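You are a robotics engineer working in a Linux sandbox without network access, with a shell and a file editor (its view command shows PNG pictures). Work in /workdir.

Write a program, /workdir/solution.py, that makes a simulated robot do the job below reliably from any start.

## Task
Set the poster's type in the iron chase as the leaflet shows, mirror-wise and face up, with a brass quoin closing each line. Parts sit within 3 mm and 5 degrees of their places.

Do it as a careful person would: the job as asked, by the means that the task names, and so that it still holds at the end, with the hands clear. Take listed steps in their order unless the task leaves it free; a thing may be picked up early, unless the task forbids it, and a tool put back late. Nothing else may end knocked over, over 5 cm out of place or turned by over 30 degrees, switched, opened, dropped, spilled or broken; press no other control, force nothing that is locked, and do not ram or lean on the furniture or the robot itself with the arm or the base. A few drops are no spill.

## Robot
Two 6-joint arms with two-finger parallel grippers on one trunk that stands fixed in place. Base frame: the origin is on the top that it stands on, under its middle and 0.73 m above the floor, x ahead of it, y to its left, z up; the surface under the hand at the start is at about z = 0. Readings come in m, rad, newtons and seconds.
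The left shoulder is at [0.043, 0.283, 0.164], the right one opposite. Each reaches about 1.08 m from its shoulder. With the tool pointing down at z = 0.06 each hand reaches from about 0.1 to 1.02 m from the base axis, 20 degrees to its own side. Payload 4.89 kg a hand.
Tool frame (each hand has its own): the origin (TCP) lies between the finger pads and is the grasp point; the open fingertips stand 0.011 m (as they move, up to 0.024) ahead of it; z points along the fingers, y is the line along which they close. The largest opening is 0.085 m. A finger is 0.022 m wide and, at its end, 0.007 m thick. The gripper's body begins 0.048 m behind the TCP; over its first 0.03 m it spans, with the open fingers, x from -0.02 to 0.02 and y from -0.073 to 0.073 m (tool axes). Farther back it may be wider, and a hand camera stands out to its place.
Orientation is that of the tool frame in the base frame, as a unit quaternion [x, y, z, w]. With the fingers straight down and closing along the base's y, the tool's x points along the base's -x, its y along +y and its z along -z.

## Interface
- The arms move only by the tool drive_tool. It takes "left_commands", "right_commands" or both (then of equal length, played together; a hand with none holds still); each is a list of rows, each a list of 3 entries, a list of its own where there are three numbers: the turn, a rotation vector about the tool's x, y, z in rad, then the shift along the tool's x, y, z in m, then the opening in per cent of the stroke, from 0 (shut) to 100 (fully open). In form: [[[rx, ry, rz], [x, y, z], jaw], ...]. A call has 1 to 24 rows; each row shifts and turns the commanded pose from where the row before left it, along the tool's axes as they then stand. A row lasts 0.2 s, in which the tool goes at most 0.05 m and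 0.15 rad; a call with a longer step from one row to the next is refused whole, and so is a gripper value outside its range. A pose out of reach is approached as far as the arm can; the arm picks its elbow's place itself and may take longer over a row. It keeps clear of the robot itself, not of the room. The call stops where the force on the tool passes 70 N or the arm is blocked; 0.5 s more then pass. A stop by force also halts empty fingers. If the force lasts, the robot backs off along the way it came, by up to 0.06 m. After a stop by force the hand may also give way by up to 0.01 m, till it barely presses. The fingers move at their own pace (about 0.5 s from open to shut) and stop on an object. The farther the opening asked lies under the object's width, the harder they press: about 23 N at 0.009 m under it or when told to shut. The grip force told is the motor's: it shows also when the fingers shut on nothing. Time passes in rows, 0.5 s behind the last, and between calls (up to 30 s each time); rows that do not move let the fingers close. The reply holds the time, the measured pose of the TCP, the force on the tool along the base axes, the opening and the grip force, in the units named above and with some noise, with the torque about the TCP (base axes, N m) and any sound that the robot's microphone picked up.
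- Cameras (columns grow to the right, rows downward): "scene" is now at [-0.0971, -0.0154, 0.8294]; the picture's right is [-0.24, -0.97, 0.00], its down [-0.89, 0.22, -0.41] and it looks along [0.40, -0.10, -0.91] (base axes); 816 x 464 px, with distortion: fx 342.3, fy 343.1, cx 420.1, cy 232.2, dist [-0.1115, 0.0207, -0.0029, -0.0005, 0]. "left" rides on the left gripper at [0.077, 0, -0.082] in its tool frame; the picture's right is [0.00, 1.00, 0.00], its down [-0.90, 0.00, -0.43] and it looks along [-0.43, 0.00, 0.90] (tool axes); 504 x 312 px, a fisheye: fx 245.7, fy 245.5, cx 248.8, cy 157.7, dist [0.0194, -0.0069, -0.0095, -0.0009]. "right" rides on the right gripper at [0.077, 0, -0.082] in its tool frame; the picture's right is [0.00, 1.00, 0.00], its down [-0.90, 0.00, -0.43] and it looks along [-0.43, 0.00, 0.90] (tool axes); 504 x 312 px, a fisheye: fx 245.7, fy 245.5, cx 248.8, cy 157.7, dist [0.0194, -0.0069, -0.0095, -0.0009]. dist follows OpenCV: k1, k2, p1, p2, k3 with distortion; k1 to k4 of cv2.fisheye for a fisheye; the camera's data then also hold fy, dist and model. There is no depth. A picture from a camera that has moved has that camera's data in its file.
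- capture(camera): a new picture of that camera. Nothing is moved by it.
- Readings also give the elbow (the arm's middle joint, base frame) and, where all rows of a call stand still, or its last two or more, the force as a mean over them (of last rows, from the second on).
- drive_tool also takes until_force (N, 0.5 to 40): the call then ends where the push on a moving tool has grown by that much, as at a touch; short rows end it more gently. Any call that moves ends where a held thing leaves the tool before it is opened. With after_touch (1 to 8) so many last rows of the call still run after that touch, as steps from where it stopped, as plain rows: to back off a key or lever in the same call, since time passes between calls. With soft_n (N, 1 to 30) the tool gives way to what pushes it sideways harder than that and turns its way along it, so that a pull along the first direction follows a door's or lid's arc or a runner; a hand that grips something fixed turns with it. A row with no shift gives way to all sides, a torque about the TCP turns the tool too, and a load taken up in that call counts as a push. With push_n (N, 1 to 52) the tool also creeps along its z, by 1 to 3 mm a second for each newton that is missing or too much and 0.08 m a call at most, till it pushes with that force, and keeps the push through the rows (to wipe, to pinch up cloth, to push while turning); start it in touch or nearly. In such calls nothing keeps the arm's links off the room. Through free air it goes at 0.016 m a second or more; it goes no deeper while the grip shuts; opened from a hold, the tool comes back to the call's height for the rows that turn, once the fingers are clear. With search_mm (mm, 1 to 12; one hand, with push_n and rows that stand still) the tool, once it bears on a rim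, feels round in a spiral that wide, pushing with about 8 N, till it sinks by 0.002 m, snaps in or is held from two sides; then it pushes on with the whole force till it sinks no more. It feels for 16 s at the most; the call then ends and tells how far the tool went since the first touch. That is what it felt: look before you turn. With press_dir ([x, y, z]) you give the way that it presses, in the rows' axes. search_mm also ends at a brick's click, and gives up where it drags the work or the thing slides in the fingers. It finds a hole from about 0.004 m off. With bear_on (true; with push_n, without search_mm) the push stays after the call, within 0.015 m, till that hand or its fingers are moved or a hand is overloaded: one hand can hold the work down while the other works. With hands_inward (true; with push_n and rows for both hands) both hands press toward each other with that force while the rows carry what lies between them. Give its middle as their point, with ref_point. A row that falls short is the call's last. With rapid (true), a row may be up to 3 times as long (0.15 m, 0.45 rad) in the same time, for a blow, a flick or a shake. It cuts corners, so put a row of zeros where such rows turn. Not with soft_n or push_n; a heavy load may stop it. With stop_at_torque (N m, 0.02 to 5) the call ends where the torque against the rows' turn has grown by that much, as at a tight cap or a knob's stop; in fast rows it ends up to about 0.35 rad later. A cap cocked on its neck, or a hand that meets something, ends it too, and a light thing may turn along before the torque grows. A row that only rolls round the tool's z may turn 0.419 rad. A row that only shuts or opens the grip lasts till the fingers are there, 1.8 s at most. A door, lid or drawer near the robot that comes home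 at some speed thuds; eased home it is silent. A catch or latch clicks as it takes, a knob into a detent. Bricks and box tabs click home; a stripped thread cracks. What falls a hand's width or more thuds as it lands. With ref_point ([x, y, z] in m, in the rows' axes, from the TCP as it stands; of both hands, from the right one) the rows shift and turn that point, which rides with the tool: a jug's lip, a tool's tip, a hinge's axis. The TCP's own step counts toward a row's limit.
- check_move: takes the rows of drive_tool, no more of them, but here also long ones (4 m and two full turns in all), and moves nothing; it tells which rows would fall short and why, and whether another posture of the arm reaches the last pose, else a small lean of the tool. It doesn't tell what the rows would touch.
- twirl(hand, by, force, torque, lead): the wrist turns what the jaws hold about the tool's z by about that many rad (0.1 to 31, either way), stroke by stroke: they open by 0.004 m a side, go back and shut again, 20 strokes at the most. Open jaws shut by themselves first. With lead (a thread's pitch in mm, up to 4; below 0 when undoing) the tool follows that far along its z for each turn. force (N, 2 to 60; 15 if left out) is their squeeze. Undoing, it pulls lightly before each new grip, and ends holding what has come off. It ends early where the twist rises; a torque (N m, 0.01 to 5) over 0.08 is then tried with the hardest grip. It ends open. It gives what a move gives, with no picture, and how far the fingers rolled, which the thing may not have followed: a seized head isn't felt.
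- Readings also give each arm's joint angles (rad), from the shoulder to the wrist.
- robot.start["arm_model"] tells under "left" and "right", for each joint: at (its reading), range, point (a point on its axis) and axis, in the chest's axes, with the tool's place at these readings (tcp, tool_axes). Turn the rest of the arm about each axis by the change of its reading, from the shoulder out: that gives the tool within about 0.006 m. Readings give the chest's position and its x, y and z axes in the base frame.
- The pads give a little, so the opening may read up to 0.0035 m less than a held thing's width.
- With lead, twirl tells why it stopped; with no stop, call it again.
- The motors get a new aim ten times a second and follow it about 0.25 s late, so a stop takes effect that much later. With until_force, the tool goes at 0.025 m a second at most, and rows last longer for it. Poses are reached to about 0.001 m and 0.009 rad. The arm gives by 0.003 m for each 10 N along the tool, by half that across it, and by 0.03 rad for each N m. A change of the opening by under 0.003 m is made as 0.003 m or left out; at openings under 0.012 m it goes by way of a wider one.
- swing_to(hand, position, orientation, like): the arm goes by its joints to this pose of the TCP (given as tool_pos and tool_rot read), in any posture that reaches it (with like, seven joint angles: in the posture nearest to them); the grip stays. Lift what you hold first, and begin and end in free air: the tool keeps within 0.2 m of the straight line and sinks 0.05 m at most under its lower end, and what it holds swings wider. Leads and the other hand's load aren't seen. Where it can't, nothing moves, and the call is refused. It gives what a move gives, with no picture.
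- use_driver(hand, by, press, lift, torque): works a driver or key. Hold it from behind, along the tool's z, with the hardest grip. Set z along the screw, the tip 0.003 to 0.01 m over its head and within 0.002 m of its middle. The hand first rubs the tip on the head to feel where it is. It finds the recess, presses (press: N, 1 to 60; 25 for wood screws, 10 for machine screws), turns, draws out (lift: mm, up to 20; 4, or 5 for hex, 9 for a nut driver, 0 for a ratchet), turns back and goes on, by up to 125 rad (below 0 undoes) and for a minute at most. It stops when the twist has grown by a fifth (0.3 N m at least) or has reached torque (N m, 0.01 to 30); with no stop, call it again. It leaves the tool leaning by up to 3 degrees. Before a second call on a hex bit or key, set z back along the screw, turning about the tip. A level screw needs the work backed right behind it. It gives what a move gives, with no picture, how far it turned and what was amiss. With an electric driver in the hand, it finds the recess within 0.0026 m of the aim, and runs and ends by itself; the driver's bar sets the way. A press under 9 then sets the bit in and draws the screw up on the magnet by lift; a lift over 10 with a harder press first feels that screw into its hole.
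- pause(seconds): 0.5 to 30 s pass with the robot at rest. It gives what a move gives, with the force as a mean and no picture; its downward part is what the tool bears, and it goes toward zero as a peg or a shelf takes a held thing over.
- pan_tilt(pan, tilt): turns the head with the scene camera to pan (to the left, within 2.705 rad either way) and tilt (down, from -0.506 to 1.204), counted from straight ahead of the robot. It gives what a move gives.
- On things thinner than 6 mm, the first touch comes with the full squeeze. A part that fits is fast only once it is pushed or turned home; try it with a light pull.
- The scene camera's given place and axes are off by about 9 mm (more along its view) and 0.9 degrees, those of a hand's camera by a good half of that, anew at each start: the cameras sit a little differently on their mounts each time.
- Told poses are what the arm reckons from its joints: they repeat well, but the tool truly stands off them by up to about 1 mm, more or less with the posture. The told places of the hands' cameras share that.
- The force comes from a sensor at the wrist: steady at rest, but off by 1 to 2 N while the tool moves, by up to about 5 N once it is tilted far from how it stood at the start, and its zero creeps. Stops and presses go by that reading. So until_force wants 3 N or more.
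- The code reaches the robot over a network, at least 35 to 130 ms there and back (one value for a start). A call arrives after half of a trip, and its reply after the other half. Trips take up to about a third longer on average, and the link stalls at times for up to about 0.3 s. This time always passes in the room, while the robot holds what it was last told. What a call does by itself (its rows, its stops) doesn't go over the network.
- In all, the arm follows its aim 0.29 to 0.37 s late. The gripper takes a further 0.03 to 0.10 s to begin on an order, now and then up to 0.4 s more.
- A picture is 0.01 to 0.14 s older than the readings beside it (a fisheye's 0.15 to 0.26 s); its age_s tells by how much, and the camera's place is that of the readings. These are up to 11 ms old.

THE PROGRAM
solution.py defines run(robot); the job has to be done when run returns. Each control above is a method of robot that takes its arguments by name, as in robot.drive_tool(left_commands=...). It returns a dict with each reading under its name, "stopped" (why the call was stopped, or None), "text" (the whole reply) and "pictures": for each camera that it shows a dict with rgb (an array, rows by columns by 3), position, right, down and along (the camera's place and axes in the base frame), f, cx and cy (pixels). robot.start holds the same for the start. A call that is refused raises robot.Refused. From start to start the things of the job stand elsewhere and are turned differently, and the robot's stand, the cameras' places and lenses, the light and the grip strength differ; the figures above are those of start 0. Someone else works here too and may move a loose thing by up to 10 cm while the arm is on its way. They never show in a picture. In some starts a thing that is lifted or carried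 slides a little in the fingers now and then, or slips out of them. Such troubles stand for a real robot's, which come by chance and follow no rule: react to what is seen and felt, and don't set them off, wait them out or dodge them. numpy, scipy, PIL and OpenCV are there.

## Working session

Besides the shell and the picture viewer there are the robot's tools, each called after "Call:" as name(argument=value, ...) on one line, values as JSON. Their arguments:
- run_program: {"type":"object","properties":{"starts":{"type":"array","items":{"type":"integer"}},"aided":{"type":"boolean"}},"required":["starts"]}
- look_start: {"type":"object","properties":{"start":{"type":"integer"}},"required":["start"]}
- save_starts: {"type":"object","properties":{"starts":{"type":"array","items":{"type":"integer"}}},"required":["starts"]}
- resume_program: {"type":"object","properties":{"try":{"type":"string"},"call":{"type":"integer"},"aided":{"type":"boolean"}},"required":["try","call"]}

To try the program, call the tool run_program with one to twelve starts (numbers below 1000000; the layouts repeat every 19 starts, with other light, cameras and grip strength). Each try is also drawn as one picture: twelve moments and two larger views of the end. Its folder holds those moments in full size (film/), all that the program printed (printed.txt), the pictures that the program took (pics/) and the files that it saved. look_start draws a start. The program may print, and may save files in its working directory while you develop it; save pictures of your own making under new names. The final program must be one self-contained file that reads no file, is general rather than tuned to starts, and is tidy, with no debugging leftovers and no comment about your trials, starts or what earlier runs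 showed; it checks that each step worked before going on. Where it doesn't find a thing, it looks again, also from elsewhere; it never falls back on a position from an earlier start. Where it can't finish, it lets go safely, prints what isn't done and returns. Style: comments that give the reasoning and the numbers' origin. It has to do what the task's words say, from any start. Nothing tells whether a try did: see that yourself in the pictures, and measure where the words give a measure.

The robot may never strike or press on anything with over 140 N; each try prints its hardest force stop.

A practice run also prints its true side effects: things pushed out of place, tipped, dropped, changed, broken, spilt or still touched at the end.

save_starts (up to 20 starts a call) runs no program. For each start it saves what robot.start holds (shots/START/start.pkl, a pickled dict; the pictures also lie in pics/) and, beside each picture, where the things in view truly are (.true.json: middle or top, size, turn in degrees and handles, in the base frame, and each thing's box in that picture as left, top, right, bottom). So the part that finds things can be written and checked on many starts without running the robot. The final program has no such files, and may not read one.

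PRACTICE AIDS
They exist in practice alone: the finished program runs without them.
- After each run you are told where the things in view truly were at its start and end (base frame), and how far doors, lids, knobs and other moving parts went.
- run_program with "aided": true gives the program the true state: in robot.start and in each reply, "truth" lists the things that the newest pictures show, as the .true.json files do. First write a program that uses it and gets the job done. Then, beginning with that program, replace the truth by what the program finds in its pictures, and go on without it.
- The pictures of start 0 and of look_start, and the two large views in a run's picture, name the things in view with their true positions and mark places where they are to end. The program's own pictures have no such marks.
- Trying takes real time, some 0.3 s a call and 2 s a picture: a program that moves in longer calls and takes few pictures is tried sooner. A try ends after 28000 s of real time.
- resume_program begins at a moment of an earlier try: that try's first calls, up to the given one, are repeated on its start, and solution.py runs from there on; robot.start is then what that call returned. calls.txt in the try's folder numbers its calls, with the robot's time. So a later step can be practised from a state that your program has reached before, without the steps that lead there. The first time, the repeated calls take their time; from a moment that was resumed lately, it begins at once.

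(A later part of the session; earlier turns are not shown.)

Call:
run_program(starts=[210,211,212,213,214,215,216,217,218], aided=false)

```text
start 210: the program ran to its end; ended at 933 s after 601 calls; force stops 0; side effects: none; picture: runs/028_start210/film.png
truly, at the start (base frame, m): iron chase middle [0.309, 0.083, 0.009], turned -92.0 degrees; letter r type block middle [0.025, -0.195, 0.012], turned -83.0 degrees; letter o type block middle [0.233, -0.209, 0.012], turned 79.0 degrees; letter d type block middle [0.345, -0.137, 0.012], turned 107.0 degrees; letter a type block middle [0.223, -0.081, 0.012], turned -16.0 degrees; blank space block middle [0.244, 0.411, 0.01], turned -42.0 degrees; letter d type block middle [0.436, 0.059, 0.012], turned -56.0 degrees; letter e type block middle [0.447, -0.119, 0.012], turned 49.0 degrees; brass quoin middle [0.233, 0.347, 0.01], turned -25.0 degrees; letter l type block middle [0.212, 0.251, 0.012], turned -143.0 degrees; letter e type block middle [0.453, 0.315, 0.012], turned 70.0 degrees; letter i type block middle [0.146, 0.249, 0.012], turned 126.0 degrees; letter t type block middle [0.098, 0.081, 0.012], turned -111.0 degrees; letter u type block middle [0.29, 0.518, 0.012], turned 103.0 degrees; letter r type block middle [0.152, 0.145, 0.012], turned -173.0 degrees; letter a type block middle [0.391, 0.507, 0.012], turned -38.0 degrees
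truly, at the end (base frame, m): iron chase middle [0.309, 0.083, 0.009], turned -92.0 degrees; letter r type block middle [0.278, 0.121, 0.02], turned -92.0 degrees; letter o type block middle [0.34, 0.022, 0.02], turned 88.0 degrees; letter d type block middle [0.343, 0.125, 0.02], turned -92.0 degrees; letter a type block middle [0.342, 0.077, 0.02], turned -92.0 degrees; blank space block middle [0.342, 0.102, 0.018], turned -92.0 degrees; letter d type block middle [0.34, 0.049, 0.02], turned -92.0 degrees; letter e type block middle [0.344, 0.15, 0.02], turned -92.0 degrees; brass quoin middle [0.344, 0.173, 0.018], turned 89.0 degrees; letter l type block middle [0.274, -0.004, 0.02], turned -92.0 degrees; letter e type block middle [0.275, 0.02, 0.02], turned -92.0 degrees; letter i type block middle [0.276, 0.041, 0.02], turned 88.0 degrees; letter t type block middle [0.276, 0.064, 0.02], turned -92.0 degrees; letter u type block middle [0.277, 0.093, 0.02], turned -92.0 degrees; letter r type block middle [0.338, -0.005, 0.02], turned -92.0 degrees; letter a type block middle [0.279, 0.149, 0.02], turned -92.0 degrees
Trying again: the right arm was stopped on its way: stopped in row 10 (right hand): the held thing left the tool; the commanded pose is now the measured one.
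Both lines are set and closed.

start 211: the program ran to its end; ended at 2220 s after 1400 calls; force stops 0; side effects: none; picture: runs/028_start211/film.png
truly, at the start (base frame, m): iron chase middle [0.27, 0.047, 0.009], turned 167.0 degrees; letter r type block middle [0.471, -0.123, 0.012], turned 159.0 degrees; letter o type block middle [0.508, -0.369, 0.012], turned 27.0 degrees; letter d type block middle [0.362, -0.102, 0.012], turned 7.0 degrees; letter a type block middle [0.209, -0.321, 0.012], turned 26.0 degrees; blank space block middle [0.431, 0.247, 0.01], turned 126.0 degrees; letter d type block middle [0.342, -0.275, 0.012], turned -32.0 degrees; letter e type block middle [0.473, -0.021, 0.012], turned -179.0 degrees; brass quoin middle [0.331, 0.251, 0.01], turned -126.0 degrees; letter l type block middle [0.551, 0.274, 0.012], turned -94.0 degrees; letter e type block middle [0.464, 0.157, 0.012], turned 111.0 degrees; letter i type block middle [0.14, 0.235, 0.012], turned 44.0 degrees; letter t type block middle [0.479, -0.229, 0.012], turned -96.0 degrees; letter u type block middle [0.441, 0.324, 0.012], turned 92.0 degrees; letter r type block middle [0.203, 0.309, 0.012], turned -178.0 degrees; letter a type block middle [0.447, 0.079, 0.012], turned 8.0 degrees
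truly, at the end (base frame, m): iron chase middle [0.27, 0.047, 0.009], turned 167.0 degrees; letter r type block middle [0.177, 0.034, 0.02], turned 167.0 degrees; letter o type block middle [0.204, 0.029, 0.02], turned -13.0 degrees; letter d type block middle [0.23, 0.022, 0.02], turned 167.0 degrees; letter a type block middle [0.209, -0.321, 0.012], turned 26.0 degrees; blank space block middle [0.281, 0.011, 0.018], turned 167.0 degrees; letter d type block middle [0.304, 0.006, 0.02], turned 167.0 degrees; letter e type block middle [0.329, 0.0, 0.02], turned 167.0 degrees; brass quoin middle [0.331, 0.251, 0.01], turned -126.0 degrees; letter l type block middle [0.191, 0.098, 0.02], turned 166.0 degrees; letter e type block middle [0.216, 0.085, 0.026], turned 165.0 degrees; letter i type block middle [0.14, 0.235, 0.012], turned 44.0 degrees; letter t type block middle [0.479, -0.229, 0.012], turned -96.0 degrees; letter u type block middle [0.441, 0.324, 0.012], turned 92.0 degrees; letter r type block middle [0.203, 0.309, 0.012], turned -178.0 degrees; letter a type block middle [0.257, 0.016, 0.02], turned 167.0 degrees
Trying again: the E is not in its place.
Trying again: the E did not come up with the hand.
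Trying again: the E did not come up with the hand.
Trying again: no hand can take the E.
Trying again: the L is not in its place.
Trying again: no L is to be found.
Trying again: no L is to be found.
Trying again: no L is to be found.
Trying again: no L is to be found.
Trying again: no L is to be found.
Trying again: no L is to be found.
Trying again: no L is to be found.
Giving up: no L is to be found.
Not set: L (line 2), E (line 2), I (line 2), T (line 2), U (line 2), R (line 2), A (line 2), quoin (line 2).

start 212: the program ran to its end; ended at 744 s after 510 calls; force stops 0; side effects: none; picture: runs/028_start212/film.png
truly, at the start (base frame, m): iron chase middle [0.298, -0.015, 0.009], turned 179.0 degrees; letter r type block middle [0.35, -0.232, 0.012], turned -90.0 degrees; letter o type block middle [0.255, -0.225, 0.012], turned 137.0 degrees; letter d type block middle [0.374, -0.162, 0.012], turned 36.0 degrees; letter a type block middle [0.498, 0.073, 0.012], turned -71.0 degrees; blank space block middle [0.358, 0.231, 0.01], turned 59.0 degrees; letter d type block middle [0.346, -0.282, 0.012], turned 103.0 degrees; letter e type block middle [0.219, -0.341, 0.012], turned -37.0 degrees; brass quoin middle [0.447, 0.191, 0.01], turned -44.0 degrees; letter l type block middle [0.292, 0.388, 0.012], turned -150.0 degrees; letter e type block middle [0.192, 0.186, 0.012], turned 23.0 degrees; letter i type block middle [0.399, 0.118, 0.012], turned 167.0 degrees; letter t type block middle [0.491, -0.265, 0.012], turned 139.0 degrees; letter u type block middle [0.221, 0.333, 0.012], turned 54.0 degrees; letter r type block middle [0.428, 0.281, 0.012], turned 73.0 degrees; letter a type block middle [0.309, 0.137, 0.012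], turned -60.0 degrees
truly, at the end (base frame, m): iron chase middle [0.298, -0.015, 0.009], turned 179.0 degrees; letter r type block middle [0.21, -0.046, 0.02], turned 179.0 degrees; letter o type block middle [0.238, -0.045, 0.02], turned 179.0 degrees; letter d type block middle [0.265, -0.046, 0.02], turned 179.0 degrees; letter a type block middle [0.364, 0.017, 0.02], turned 179.0 degrees; blank space block middle [0.317, -0.048, 0.018], turned -1.0 degrees; letter d type block middle [0.34, -0.048, 0.02], turned 179.0 degrees; letter e type block middle [0.235, 0.019, 0.02], turned 179.0 degrees; brass quoin middle [0.389, 0.016, 0.018], turned -1.0 degrees; letter l type block middle [0.21, 0.019, 0.02], turned 179.0 degrees; letter e type block middle [0.366, -0.048, 0.02], turned 179.0 degrees; letter i type block middle [0.256, 0.019, 0.02], turned 179.0 degrees; letter t type block middle [0.279, 0.018, 0.02], turned 179.0 degrees; letter u type block middle [0.308, 0.018, 0.02], turned 179.0 degrees; letter r type block middle [0.336, 0.017, 0.02], turned 179.0 degrees; letter a type block middle [0.293, -0.047, 0.02], turned 179.0 degrees
Both lines are set and closed.

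start 213: the program ran to its end; ended at 699 s after 492 calls; force stops 0; side effects: none; picture: runs/028_start213/film.png
truly, at the start (base frame, m): iron chase middle [0.305, -0.05, 0.009], turned -90.0 degrees; letter r type block middle [0.146, -0.206, 0.012], turned -82.0 degrees; letter o type block middle [0.321, -0.306, 0.012], turned 145.0 degrees; letter d type block middle [0.168, 0.035, 0.012], turned 0.0 degrees; letter a type block middle [0.252, -0.387, 0.012], turned 94.0 degrees; blank space block middle [0.311, 0.119, 0.01], turned -137.0 degrees; letter d type block middle [0.217, -0.291, 0.012], turned 50.0 degrees; letter e type block middle [0.181, -0.077, 0.012], turned -10.0 degrees; brass quoin middle [0.405, 0.12, 0.01], turned -6.0 degrees; letter l type block middle [0.389, -0.231, 0.012], turned -20.0 degrees; letter e type block middle [0.427, 0.245, 0.012], turned 54.0 degrees; letter i type block middle [0.244, 0.282, 0.012], turned 88.0 degrees; letter t type block middle [0.189, -0.149, 0.012], turned -1.0 degrees; letter u type block middle [0.503, 0.272, 0.012], turned -93.0 degrees; letter r type block middle [0.44, 0.042, 0.012], turned -96.0 degrees; letter a type block middle [0.077, 0.142, 0.012], turned -133.0 degrees
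truly, at the end (base frame, m): iron chase middle [0.305, -0.05, 0.009], turned -90.0 degrees; letter r type block middle [0.272, -0.013, 0.02], turned -90.0 degrees; letter o type block middle [0.338, -0.11, 0.02], turned 90.0 degrees; letter d type block middle [0.338, -0.083, 0.02], turned -90.0 degrees; letter a type block middle [0.273, 0.015, 0.02], turned -90.0 degrees; blank space block middle [0.338, -0.031, 0.018], turned -90.0 degrees; letter d type block middle [0.338, -0.007, 0.02], turned -90.0 degrees; letter e type block middle [0.338, 0.018, 0.02], turned -90.0 degrees; brass quoin middle [0.272, 0.04, 0.018], turned -90.0 degrees; letter l type block middle [0.273, -0.139, 0.02], turned -90.0 degrees; letter e type block middle [0.273, -0.114, 0.02], turned -90.0 degrees; letter i type block middle [0.272, -0.093, 0.02], turned 90.0 degrees; letter t type block middle [0.272, -0.07, 0.02], turned -90.0 degrees; letter u type block middle [0.272, -0.041, 0.02], turned -90.0 degrees; letter r type block middle [0.338, -0.138, 0.02], turned -90.0 degrees; letter a type block middle [0.338, -0.055, 0.02], turned -90.0 degrees
Trying again: the R has slid in the fingers.
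Both lines are set and closed.

start 214: the program ran to its end; ended at 847 s after 566 calls; force stops 0; side effects: none; picture: runs/028_start214/film.png
truly, at the start (base frame, m): iron chase middle [0.301, -0.029, 0.009], turned -87.0 degrees; letter r type block middle [0.088, -0.12, 0.012], turned -113.0 degrees; letter o type block middle [0.382, -0.314, 0.012], turned 147.0 degrees; letter d type block middle [0.246, -0.246, 0.012], turned 142.0 degrees; letter a type block middle [0.447, -0.104, 0.012], turned 99.0 degrees; blank space block middle [0.34, 0.264, 0.01], turned -77.0 degrees; letter d type block middle [0.42, -0.226, 0.012], turned -60.0 degrees; letter e type block middle [0.253, -0.38, 0.012], turned 108.0 degrees; brass quoin middle [0.144, -0.048, 0.01], turned 167.0 degrees; letter l type block middle [0.525, 0.332, 0.012], turned 24.0 degrees; letter e type block middle [0.242, 0.27, 0.012], turned 12.0 degrees; letter i type block middle [0.181, 0.219, 0.012], turned 111.0 degrees; letter t type block middle [0.156, -0.332, 0.012], turned 14.0 degrees; letter u type block middle [0.455, 0.314, 0.012], turned -172.0 degrees; letter r type block middle [0.31, 0.201, 0.012], turned 99.0 degrees; letter a type block middle [0.118, 0.164, 0.012], turned 16.0 degrees
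truly, at the end (base frame, m): iron chase middle [0.301, -0.029, 0.009], turned -87.0 degrees; letter r type block middle [0.266, 0.006, 0.02], turned -87.0 degrees; letter o type block middle [0.337, -0.087, 0.02], turned 93.0 degrees; letter d type block middle [0.331, 0.015, 0.02], turned -87.0 degrees; letter a type block middle [0.265, 0.034, 0.02], turned -87.0 degrees; blank space block middle [0.332, -0.008, 0.018], turned -87.0 degrees; letter d type block middle [0.335, -0.06, 0.02], turned -87.0 degrees; letter e type block middle [0.272, -0.095, 0.02], turned -87.0 degrees; brass quoin middle [0.263, 0.059, 0.018], turned -87.0 degrees; letter l type block middle [0.273, -0.119, 0.02], turned -87.0 degrees; letter e type block middle [0.329, 0.041, 0.02], turned -87.0 degrees; letter i type block middle [0.271, -0.074, 0.02], turned 93.0 degrees; letter t type block middle [0.269, -0.051, 0.02], turned -87.0 degrees; letter u type block middle [0.268, -0.022, 0.02], turned -87.0 degrees; letter r type block middle [0.338, -0.115, 0.02], turned -87.0 degrees; letter a type block middle [0.334, -0.032, 0.02], turned -87.0 degrees
Trying again: the fingers closed to 33 mm on the D.
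Both lines are set and closed.

start 215: the program ran to its end; ended at 807 s after 537 calls; force stops 0; side effects: none; picture: runs/028_start215/film.png
truly, at the start (base frame, m): iron chase middle [0.349, -0.039, 0.009], turned -94.0 degrees; letter r type block middle [0.441, -0.217, 0.012], turned 170.0 degrees; letter o type block middle [0.388, -0.502, 0.012], turned 31.0 degrees; letter d type block middle [0.338, -0.321, 0.012], turned -20.0 degrees; letter a type block middle [0.272, -0.361, 0.012], turned -61.0 degrees; blank space block middle [0.493, 0.231, 0.01], turned -26.0 degrees; letter d type block middle [0.199, -0.209, 0.012], turned 147.0 degrees; letter e type block middle [0.447, -0.408, 0.012], turned -89.0 degrees; brass quoin middle [0.331, 0.354, 0.01], turned 164.0 degrees; letter l type block middle [0.373, 0.163, 0.012], turned -108.0 degrees; letter e type block middle [0.144, 0.225, 0.012], turned -104.0 degrees; letter i type block middle [0.139, -0.078, 0.012], turned -123.0 degrees; letter t type block middle [0.468, -0.012, 0.012], turned -179.0 degrees; letter u type block middle [0.085, 0.152, 0.012], turned -69.0 degrees; letter r type block middle [0.488, 0.13, 0.012], turned 85.0 degrees; letter a type block middle [0.255, 0.228, 0.012], turned -112.0 degrees
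truly, at the end (base frame, m): iron chase middle [0.349, -0.039, 0.009], turned -94.0 degrees; letter r type block middle [0.375, -0.129, 0.02], turned -94.0 degrees; letter o type block middle [0.377, -0.102, 0.02], turned 86.0 degrees; letter d type block middle [0.379, -0.074, 0.02], turned -94.0 degrees; letter a type block middle [0.321, 0.028, 0.02], turned -94.0 degrees; blank space block middle [0.382, -0.022, 0.018], turned -94.0 degrees; letter d type block middle [0.384, 0.001, 0.02], turned -94.0 degrees; letter e type block middle [0.313, -0.101, 0.02], turned -94.0 degrees; brass quoin middle [0.388, 0.049, 0.018], turned 86.0 degrees; letter l type block middle [0.311, -0.126, 0.02], turned -94.0 degrees; letter e type block middle [0.386, 0.026, 0.02], turned -94.0 degrees; letter i type block middle [0.313, -0.08, 0.02], turned 86.0 degrees; letter t type block middle [0.316, -0.057, 0.02], turned -94.0 degrees; letter u type block middle [0.317, -0.029, 0.02], turned -94.0 degrees; letter r type block middle [0.319, 0.0, 0.02], turned -94.0 degrees; letter a type block middle [0.381, -0.047, 0.02], turned -94.0 degrees
Both lines are set and closed.

start 216: the program ran to its end; ended at 747 s after 503 calls; force stops 0; side effects: none; picture: runs/028_start216/film.png
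truly, at the start (base frame, m): iron chase middle [0.37, -0.019, 0.009], turned -89.0 degrees; letter r type block middle [0.44, -0.443, 0.012], turned 43.0 degrees; letter o type block middle [0.546, -0.281, 0.012], turned -178.0 degrees; letter d type block middle [0.487, -0.003, 0.012], turned -166.0 degrees; letter a type block middle [0.22, -0.347, 0.012], turned -55.0 degrees; blank space block middle [0.304, 0.184, 0.01], turned 1.0 degrees; letter d type block middle [0.323, -0.237, 0.012], turned -44.0 degrees; letter e type block middle [0.426, -0.295, 0.012], turned 180.0 degrees; brass quoin middle [0.36, 0.158, 0.01], turned 14.0 degrees; letter l type block middle [0.395, 0.303, 0.012], turned 51.0 degrees; letter e type block middle [0.432, 0.185, 0.012], turned 160.0 degrees; letter i type block middle [0.201, 0.145, 0.012], turned 30.0 degrees; letter t type block middle [0.252, -0.189, 0.012], turned 124.0 degrees; letter u type block middle [0.171, -0.027, 0.012], turned -167.0 degrees; letter r type block middle [0.479, 0.341, 0.012], turned -102.0 degrees; letter a type block middle [0.191, 0.25, 0.012], turned 62.0 degrees
truly, at the end (base frame, m): iron chase middle [0.37, -0.019, 0.009], turned -89.0 degrees; letter r type block middle [0.404, -0.106, 0.02], turned -89.0 degrees; letter o type block middle [0.404, -0.079, 0.02], turned -89.0 degrees; letter d type block middle [0.403, -0.052, 0.02], turned -89.0 degrees; letter a type block middle [0.337, 0.045, 0.02], turned -89.0 degrees; blank space block middle [0.402, 0.0, 0.018], turned -89.0 degrees; letter d type block middle [0.402, 0.024, 0.02], turned -89.0 degrees; letter e type block middle [0.339, -0.084, 0.02], turned -89.0 degrees; brass quoin middle [0.401, 0.072, 0.018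], turned 90.0 degrees; letter l type block middle [0.34, -0.109, 0.02], turned -89.0 degrees; letter e type block middle [0.402, 0.049, 0.02], turned -89.0 degrees; letter i type block middle [0.338, -0.063, 0.02], turned -89.0 degrees; letter t type block middle [0.338, -0.04, 0.02], turned -89.0 degrees; letter u type block middle [0.337, -0.011, 0.02], turned -89.0 degrees; letter r type block middle [0.337, 0.017, 0.02], turned -89.0 degrees; letter a type block middle [0.402, -0.024, 0.02], turned -89.0 degrees
Both lines are set and closed.

start 217: the program ran to its end; ended at 853 s after 575 calls; force stops 0; side effects: none; picture: runs/028_start217/film.png
truly, at the start (base frame, m): iron chase middle [0.355, -0.1, 0.009], turned -90.0 degrees; letter r type block middle [0.361, -0.4, 0.012], turned -143.0 degrees; letter o type block middle [0.505, 0.02, 0.012], turned 166.0 degrees; letter d type block middle [0.476, -0.125, 0.012], turned 98.0 degrees; letter a type block middle [0.287, -0.348, 0.012], turned -129.0 degrees; blank space block middle [0.506, 0.131, 0.01], turned 24.0 degrees; letter d type block middle [0.204, -0.158, 0.012], turned 128.0 degrees; brass quoin middle [0.276, 0.066, 0.01], turned 176.0 degrees; letter l type block middle [0.296, 0.157, 0.012], turned -93.0 degrees; letter e type block middle [0.577, 0.139, 0.012], turned -60.0 degrees; letter i type block middle [0.209, 0.054, 0.012], turned -40.0 degrees; letter t type block middle [0.365, -0.293, 0.012], turned -104.0 degrees; letter u type block middle [0.328, 0.348, 0.012], turned -106.0 degrees; letter r type block middle [0.206, -0.054, 0.012], turned -100.0 degrees; letter a type block middle [0.4, 0.229, 0.012], turned 175.0 degrees; brass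 quoin middle [0.428, -0.381, 0.01], turned -135.0 degrees
truly, at the end (base frame, m): iron chase middle [0.355, -0.1, 0.009], turned -90.0 degrees; letter r type block middle [0.387, -0.188, 0.02], turned -90.0 degrees; letter o type block middle [0.388, -0.16, 0.02], turned 90.0 degrees; letter d type block middle [0.387, -0.133, 0.02], turned -90.0 degrees; letter a type block middle [0.323, -0.035, 0.02], turned -90.0 degrees; blank space block middle [0.387, -0.081, 0.018], turned 90.0 degrees; letter d type block middle [0.388, -0.057, 0.02], turned -90.0 degrees; letter e type block middle [0.323, -0.164, 0.02], turned -90.0 degrees; brass quoin middle [0.388, -0.009, 0.018], turned 89.0 degrees; letter l type block middle [0.322, -0.189, 0.02], turned -90.0 degrees; letter e type block middle [0.388, -0.032, 0.02], turned -90.0 degrees; letter i type block middle [0.323, -0.143, 0.02], turned -90.0 degrees; letter t type block middle [0.322, -0.12, 0.02], turned -90.0 degrees; letter u type block middle [0.322, -0.091, 0.02], turned -90.0 degrees; letter r type block middle [0.322, -0.063, 0.02], turned -90.0 degrees; letter a type block middle [0.387, -0.105, 0.02], turned -90.0 degrees
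Trying again: the T has slid in the fingers.
Both lines are set and closed.

start 218: the program ran to its end; ended at 763 s after 553 calls; force stops 0; side effects: none; picture: runs/028_start218/film.png
truly, at the start (base frame, m): iron chase middle [0.362, 0.002, 0.009], turned -92.0 degrees; letter r type block middle [0.423, -0.274, 0.012], turned -22.0 degrees; letter o type block middle [0.215, -0.31, 0.012], turned 111.0 degrees; letter d type block middle [0.238, 0.021, 0.012], turned 70.0 degrees; letter a type block middle [0.202, -0.095, 0.012], turned 11.0 degrees; blank space block middle [0.275, 0.374, 0.01], turned -98.0 degrees; letter d type block middle [0.335, -0.317, 0.012], turned -114.0 degrees; letter e type block middle [0.497, -0.088, 0.012], turned 14.0 degrees; brass quoin middle [0.393, 0.291, 0.01], turned 84.0 degrees; letter l type block middle [0.505, 0.382, 0.012], turned -26.0 degrees; letter e type block middle [0.151, -0.033, 0.012], turned -116.0 degrees; letter i type block middle [0.394, 0.237, 0.012], turned -31.0 degrees; letter t type block middle [0.259, -0.207, 0.012], turned -131.0 degrees; letter u type block middle [0.231, 0.181, 0.012], turned -127.0 degrees; letter r type block middle [0.32, 0.198, 0.012], turned -59.0 degrees; letter a type block middle [0.486, 0.192, 0.012], turned -106.0 degrees
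truly, at the end (base frame, m): iron chase middle [0.362, 0.002, 0.009], turned -92.0 degrees; letter r type block middle [0.392, -0.087, 0.02], turned -92.0 degrees; letter o type block middle [0.392, -0.059, 0.02], turned 88.0 degrees; letter d type block middle [0.393, -0.032, 0.02], turned -92.0 degrees; letter a type block middle [0.332, 0.069, 0.02], turned -92.0 degrees; blank space block middle [0.396, 0.02, 0.018], turned -92.0 degrees; letter d type block middle [0.396, 0.044, 0.02], turned -92.0 degrees; letter e type block middle [0.397, 0.069, 0.02], turned -92.0 degrees; brass quoin middle [0.398, 0.091, 0.018], turned 88.0 degrees; letter l type block middle [0.326, -0.085, 0.02], turned -92.0 degrees; letter e type block middle [0.327, -0.061, 0.02], turned -92.0 degrees; letter i type block middle [0.328, -0.04, 0.02], turned -92.0 degrees; letter t type block middle [0.329, -0.017, 0.02], turned -92.0 degrees; letter u type block middle [0.33, 0.012, 0.02], turned -92.0 degrees; letter r type block middle [0.331, 0.041, 0.02], turned -92.0 degrees; letter a type block middle [0.394, -0.004, 0.02], turned -92.0 degrees
Trying again: the T has slid in the fingers.
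Trying again: the T did not come up with the hand.
Both lines are set and closed.
```

View /workdir/runs/028_start211/film.png

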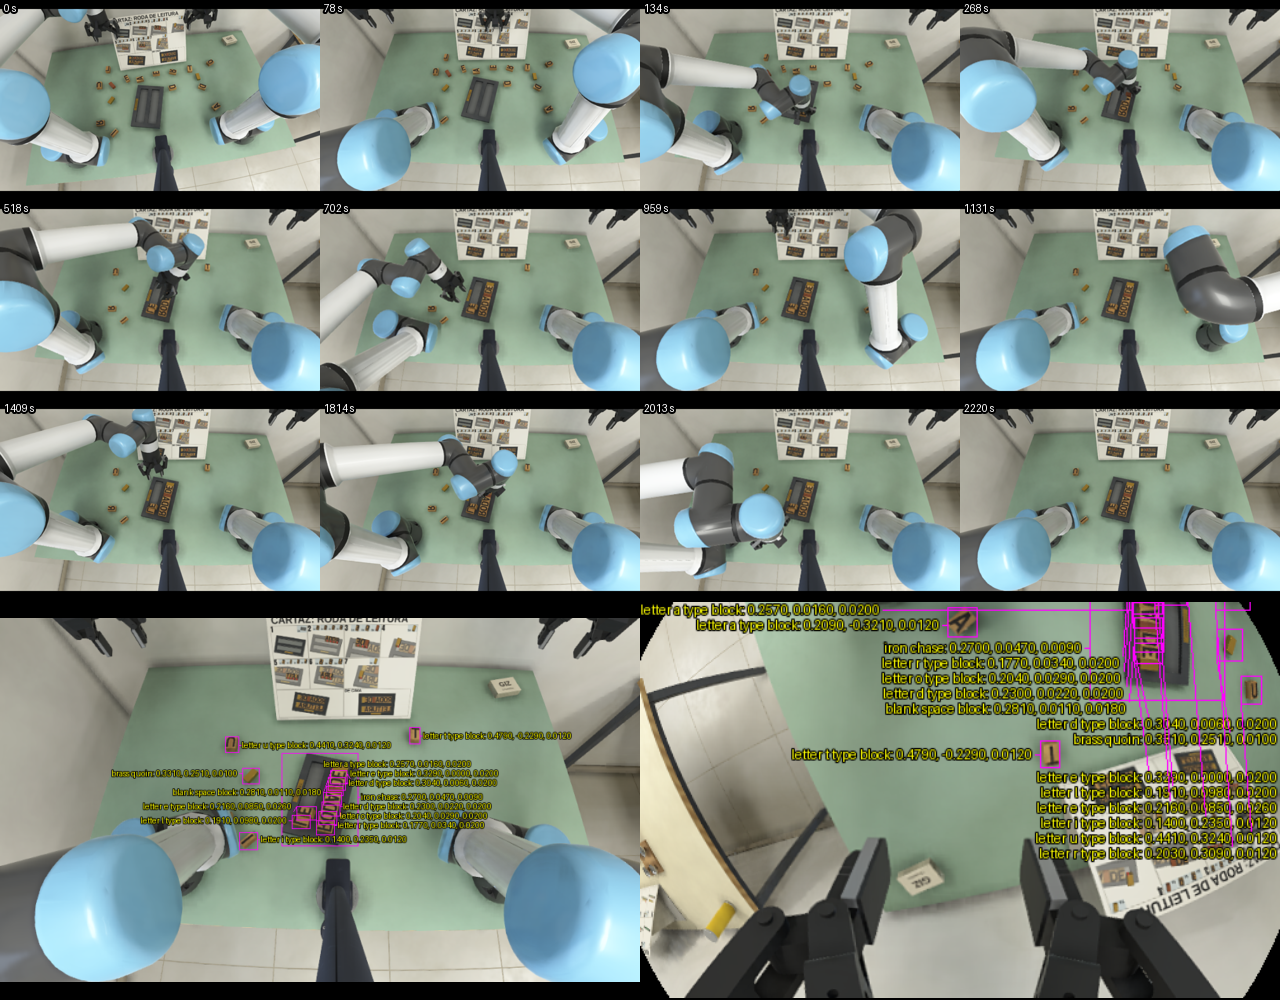

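```bash
cd /workdir && ls src dev && wc -l src/*.py && cat dev/final.sh dev/build.sh && cat runs/028_start211/printed.txt && ls runs/028_start211/pics | wc -l
```

```text
dev:
90_dev.py
91_inject.py
92_move.py
93_gauge.py
94_giveup.py
base.py
build.sh
cal1.py
cam.py
col.py
coll.py
coll2.py
endmont.py
ends.py
ends.txt
exp1.py
feas.py
feas2.py
feas3.py
feas4.py
feas5.py
feas6.py
final.sh
final_v1.py
final_v2.py
gl1.py
kin.py
lib.py
log.py
mont.py
orth19.py
replay.py
src_v1
stats.py
sub.py
t1.py
t10.py
t11.py
t12.py
t2.py
t3.py
t4.py
t5.py
t6.py
t7.py
t8.py
t9.py
tri.py
tri2.py
val.py

src:
10_head.py
20_arm.py
30_bot.py
40_view.py
45_edges.py
50_parts.py
60_eyes.py
70_job.py
  124 src/10_head.py
  175 src/20_arm.py
  117 src/30_bot.py
  131 src/40_view.py
   79 src/45_edges.py
  318 src/50_parts.py
  308 src/60_eyes.py
  493 src/70_job.py
 1745 total
#!/bin/sh
cd /workdir; cat src/*.py | grep -vE '^\s*note\(' > solution.py; python3 -c "import solution"; rm -rf __pycache__
python3 - <<'P'
import ast,re,builtins
s=open('/workdir/solution.py').read(); t=ast.parse(s)
names=[n.id for n in ast.walk(t) if isinstance(n,ast.Name) and isinstance(n.ctx,ast.Load)]+[n.attr for n in ast.walk(t) if isinstance(n,ast.Attribute) and isinstance(n.ctx,ast.Load)]
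defs={n.name for n in ast.walk(t) if isinstance(n,(ast.FunctionDef,ast.ClassDef))}|{n.id for n in ast.walk(t) if isinstance(n,ast.Name) and isinstance(n.ctx,ast.Store)}|{n.attr for n in ast.walk(t) if isinstance(n,ast.Attribute) and isinstance(n.ctx,ast.Store)}|{(a.asname or a.name) for n in ast.walk(t) if isinstance(n,(ast.Import,ast.ImportFrom)) for a in n.names}
args={a.arg for n in ast.walk(t) if isinstance(n,ast.arguments) for a in n.args+n.kwonlyargs+[x for x in (n.vararg,n.kwarg) if x]}|{n.name for n in ast.walk(t) if isinstance(n,ast.ExceptHandler)}
print('unused',sorted(defs-set(names)))
print('undefined',sorted({n.id for n in ast.walk(t) if isinstance(n,ast.Name) and isinstance(n.ctx,ast.Load)}-defs-args-set(dir(builtins))))
for f in ast.walk(t):
    if isinstance(f,ast.FunctionDef):
        L={n.id for n in ast.walk(f) if isinstance(n,ast.Name) and isinstance(n.ctx,ast.Load)}
        u=({n.id for n in ast.walk(f) if isinstance(n,ast.Name) and isinstance(n.ctx,ast.Store)}|{a.arg for a in f.args.args})-L-{'_','self'}
        if u: print('unused in',f.name,u)
print(len(s.splitlines()),'lines')
for i,l in enumerate(s.splitlines(),1):
    if len(l)>120: print(i,len(l),l.strip()[:200])
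P
#!/bin/sh
cd /workdir; cat src/*.py dev/90_dev.py "$@" > solution.py; python3 -c "import solution"; rm -rf __pycache__
Trying again: the E is not in its place.
Trying again: the E did not come up with the hand.
Trying again: the E did not come up with the hand.
Trying again: no hand can take the E.
Trying again: the L is not in its place.
Trying again: no L is to be found.
Trying again: no L is to be found.
Trying again: no L is to be found.
Trying again: no L is to be found.
Trying again: no L is to be found.
Trying again: no L is to be found.
Trying again: no L is to be found.
Giving up: no L is to be found.
Not set: L (line 2), E (line 2), I (line 2), T (line 2), U (line 2), R (line 2), A (line 2), quoin (line 2).
536
```

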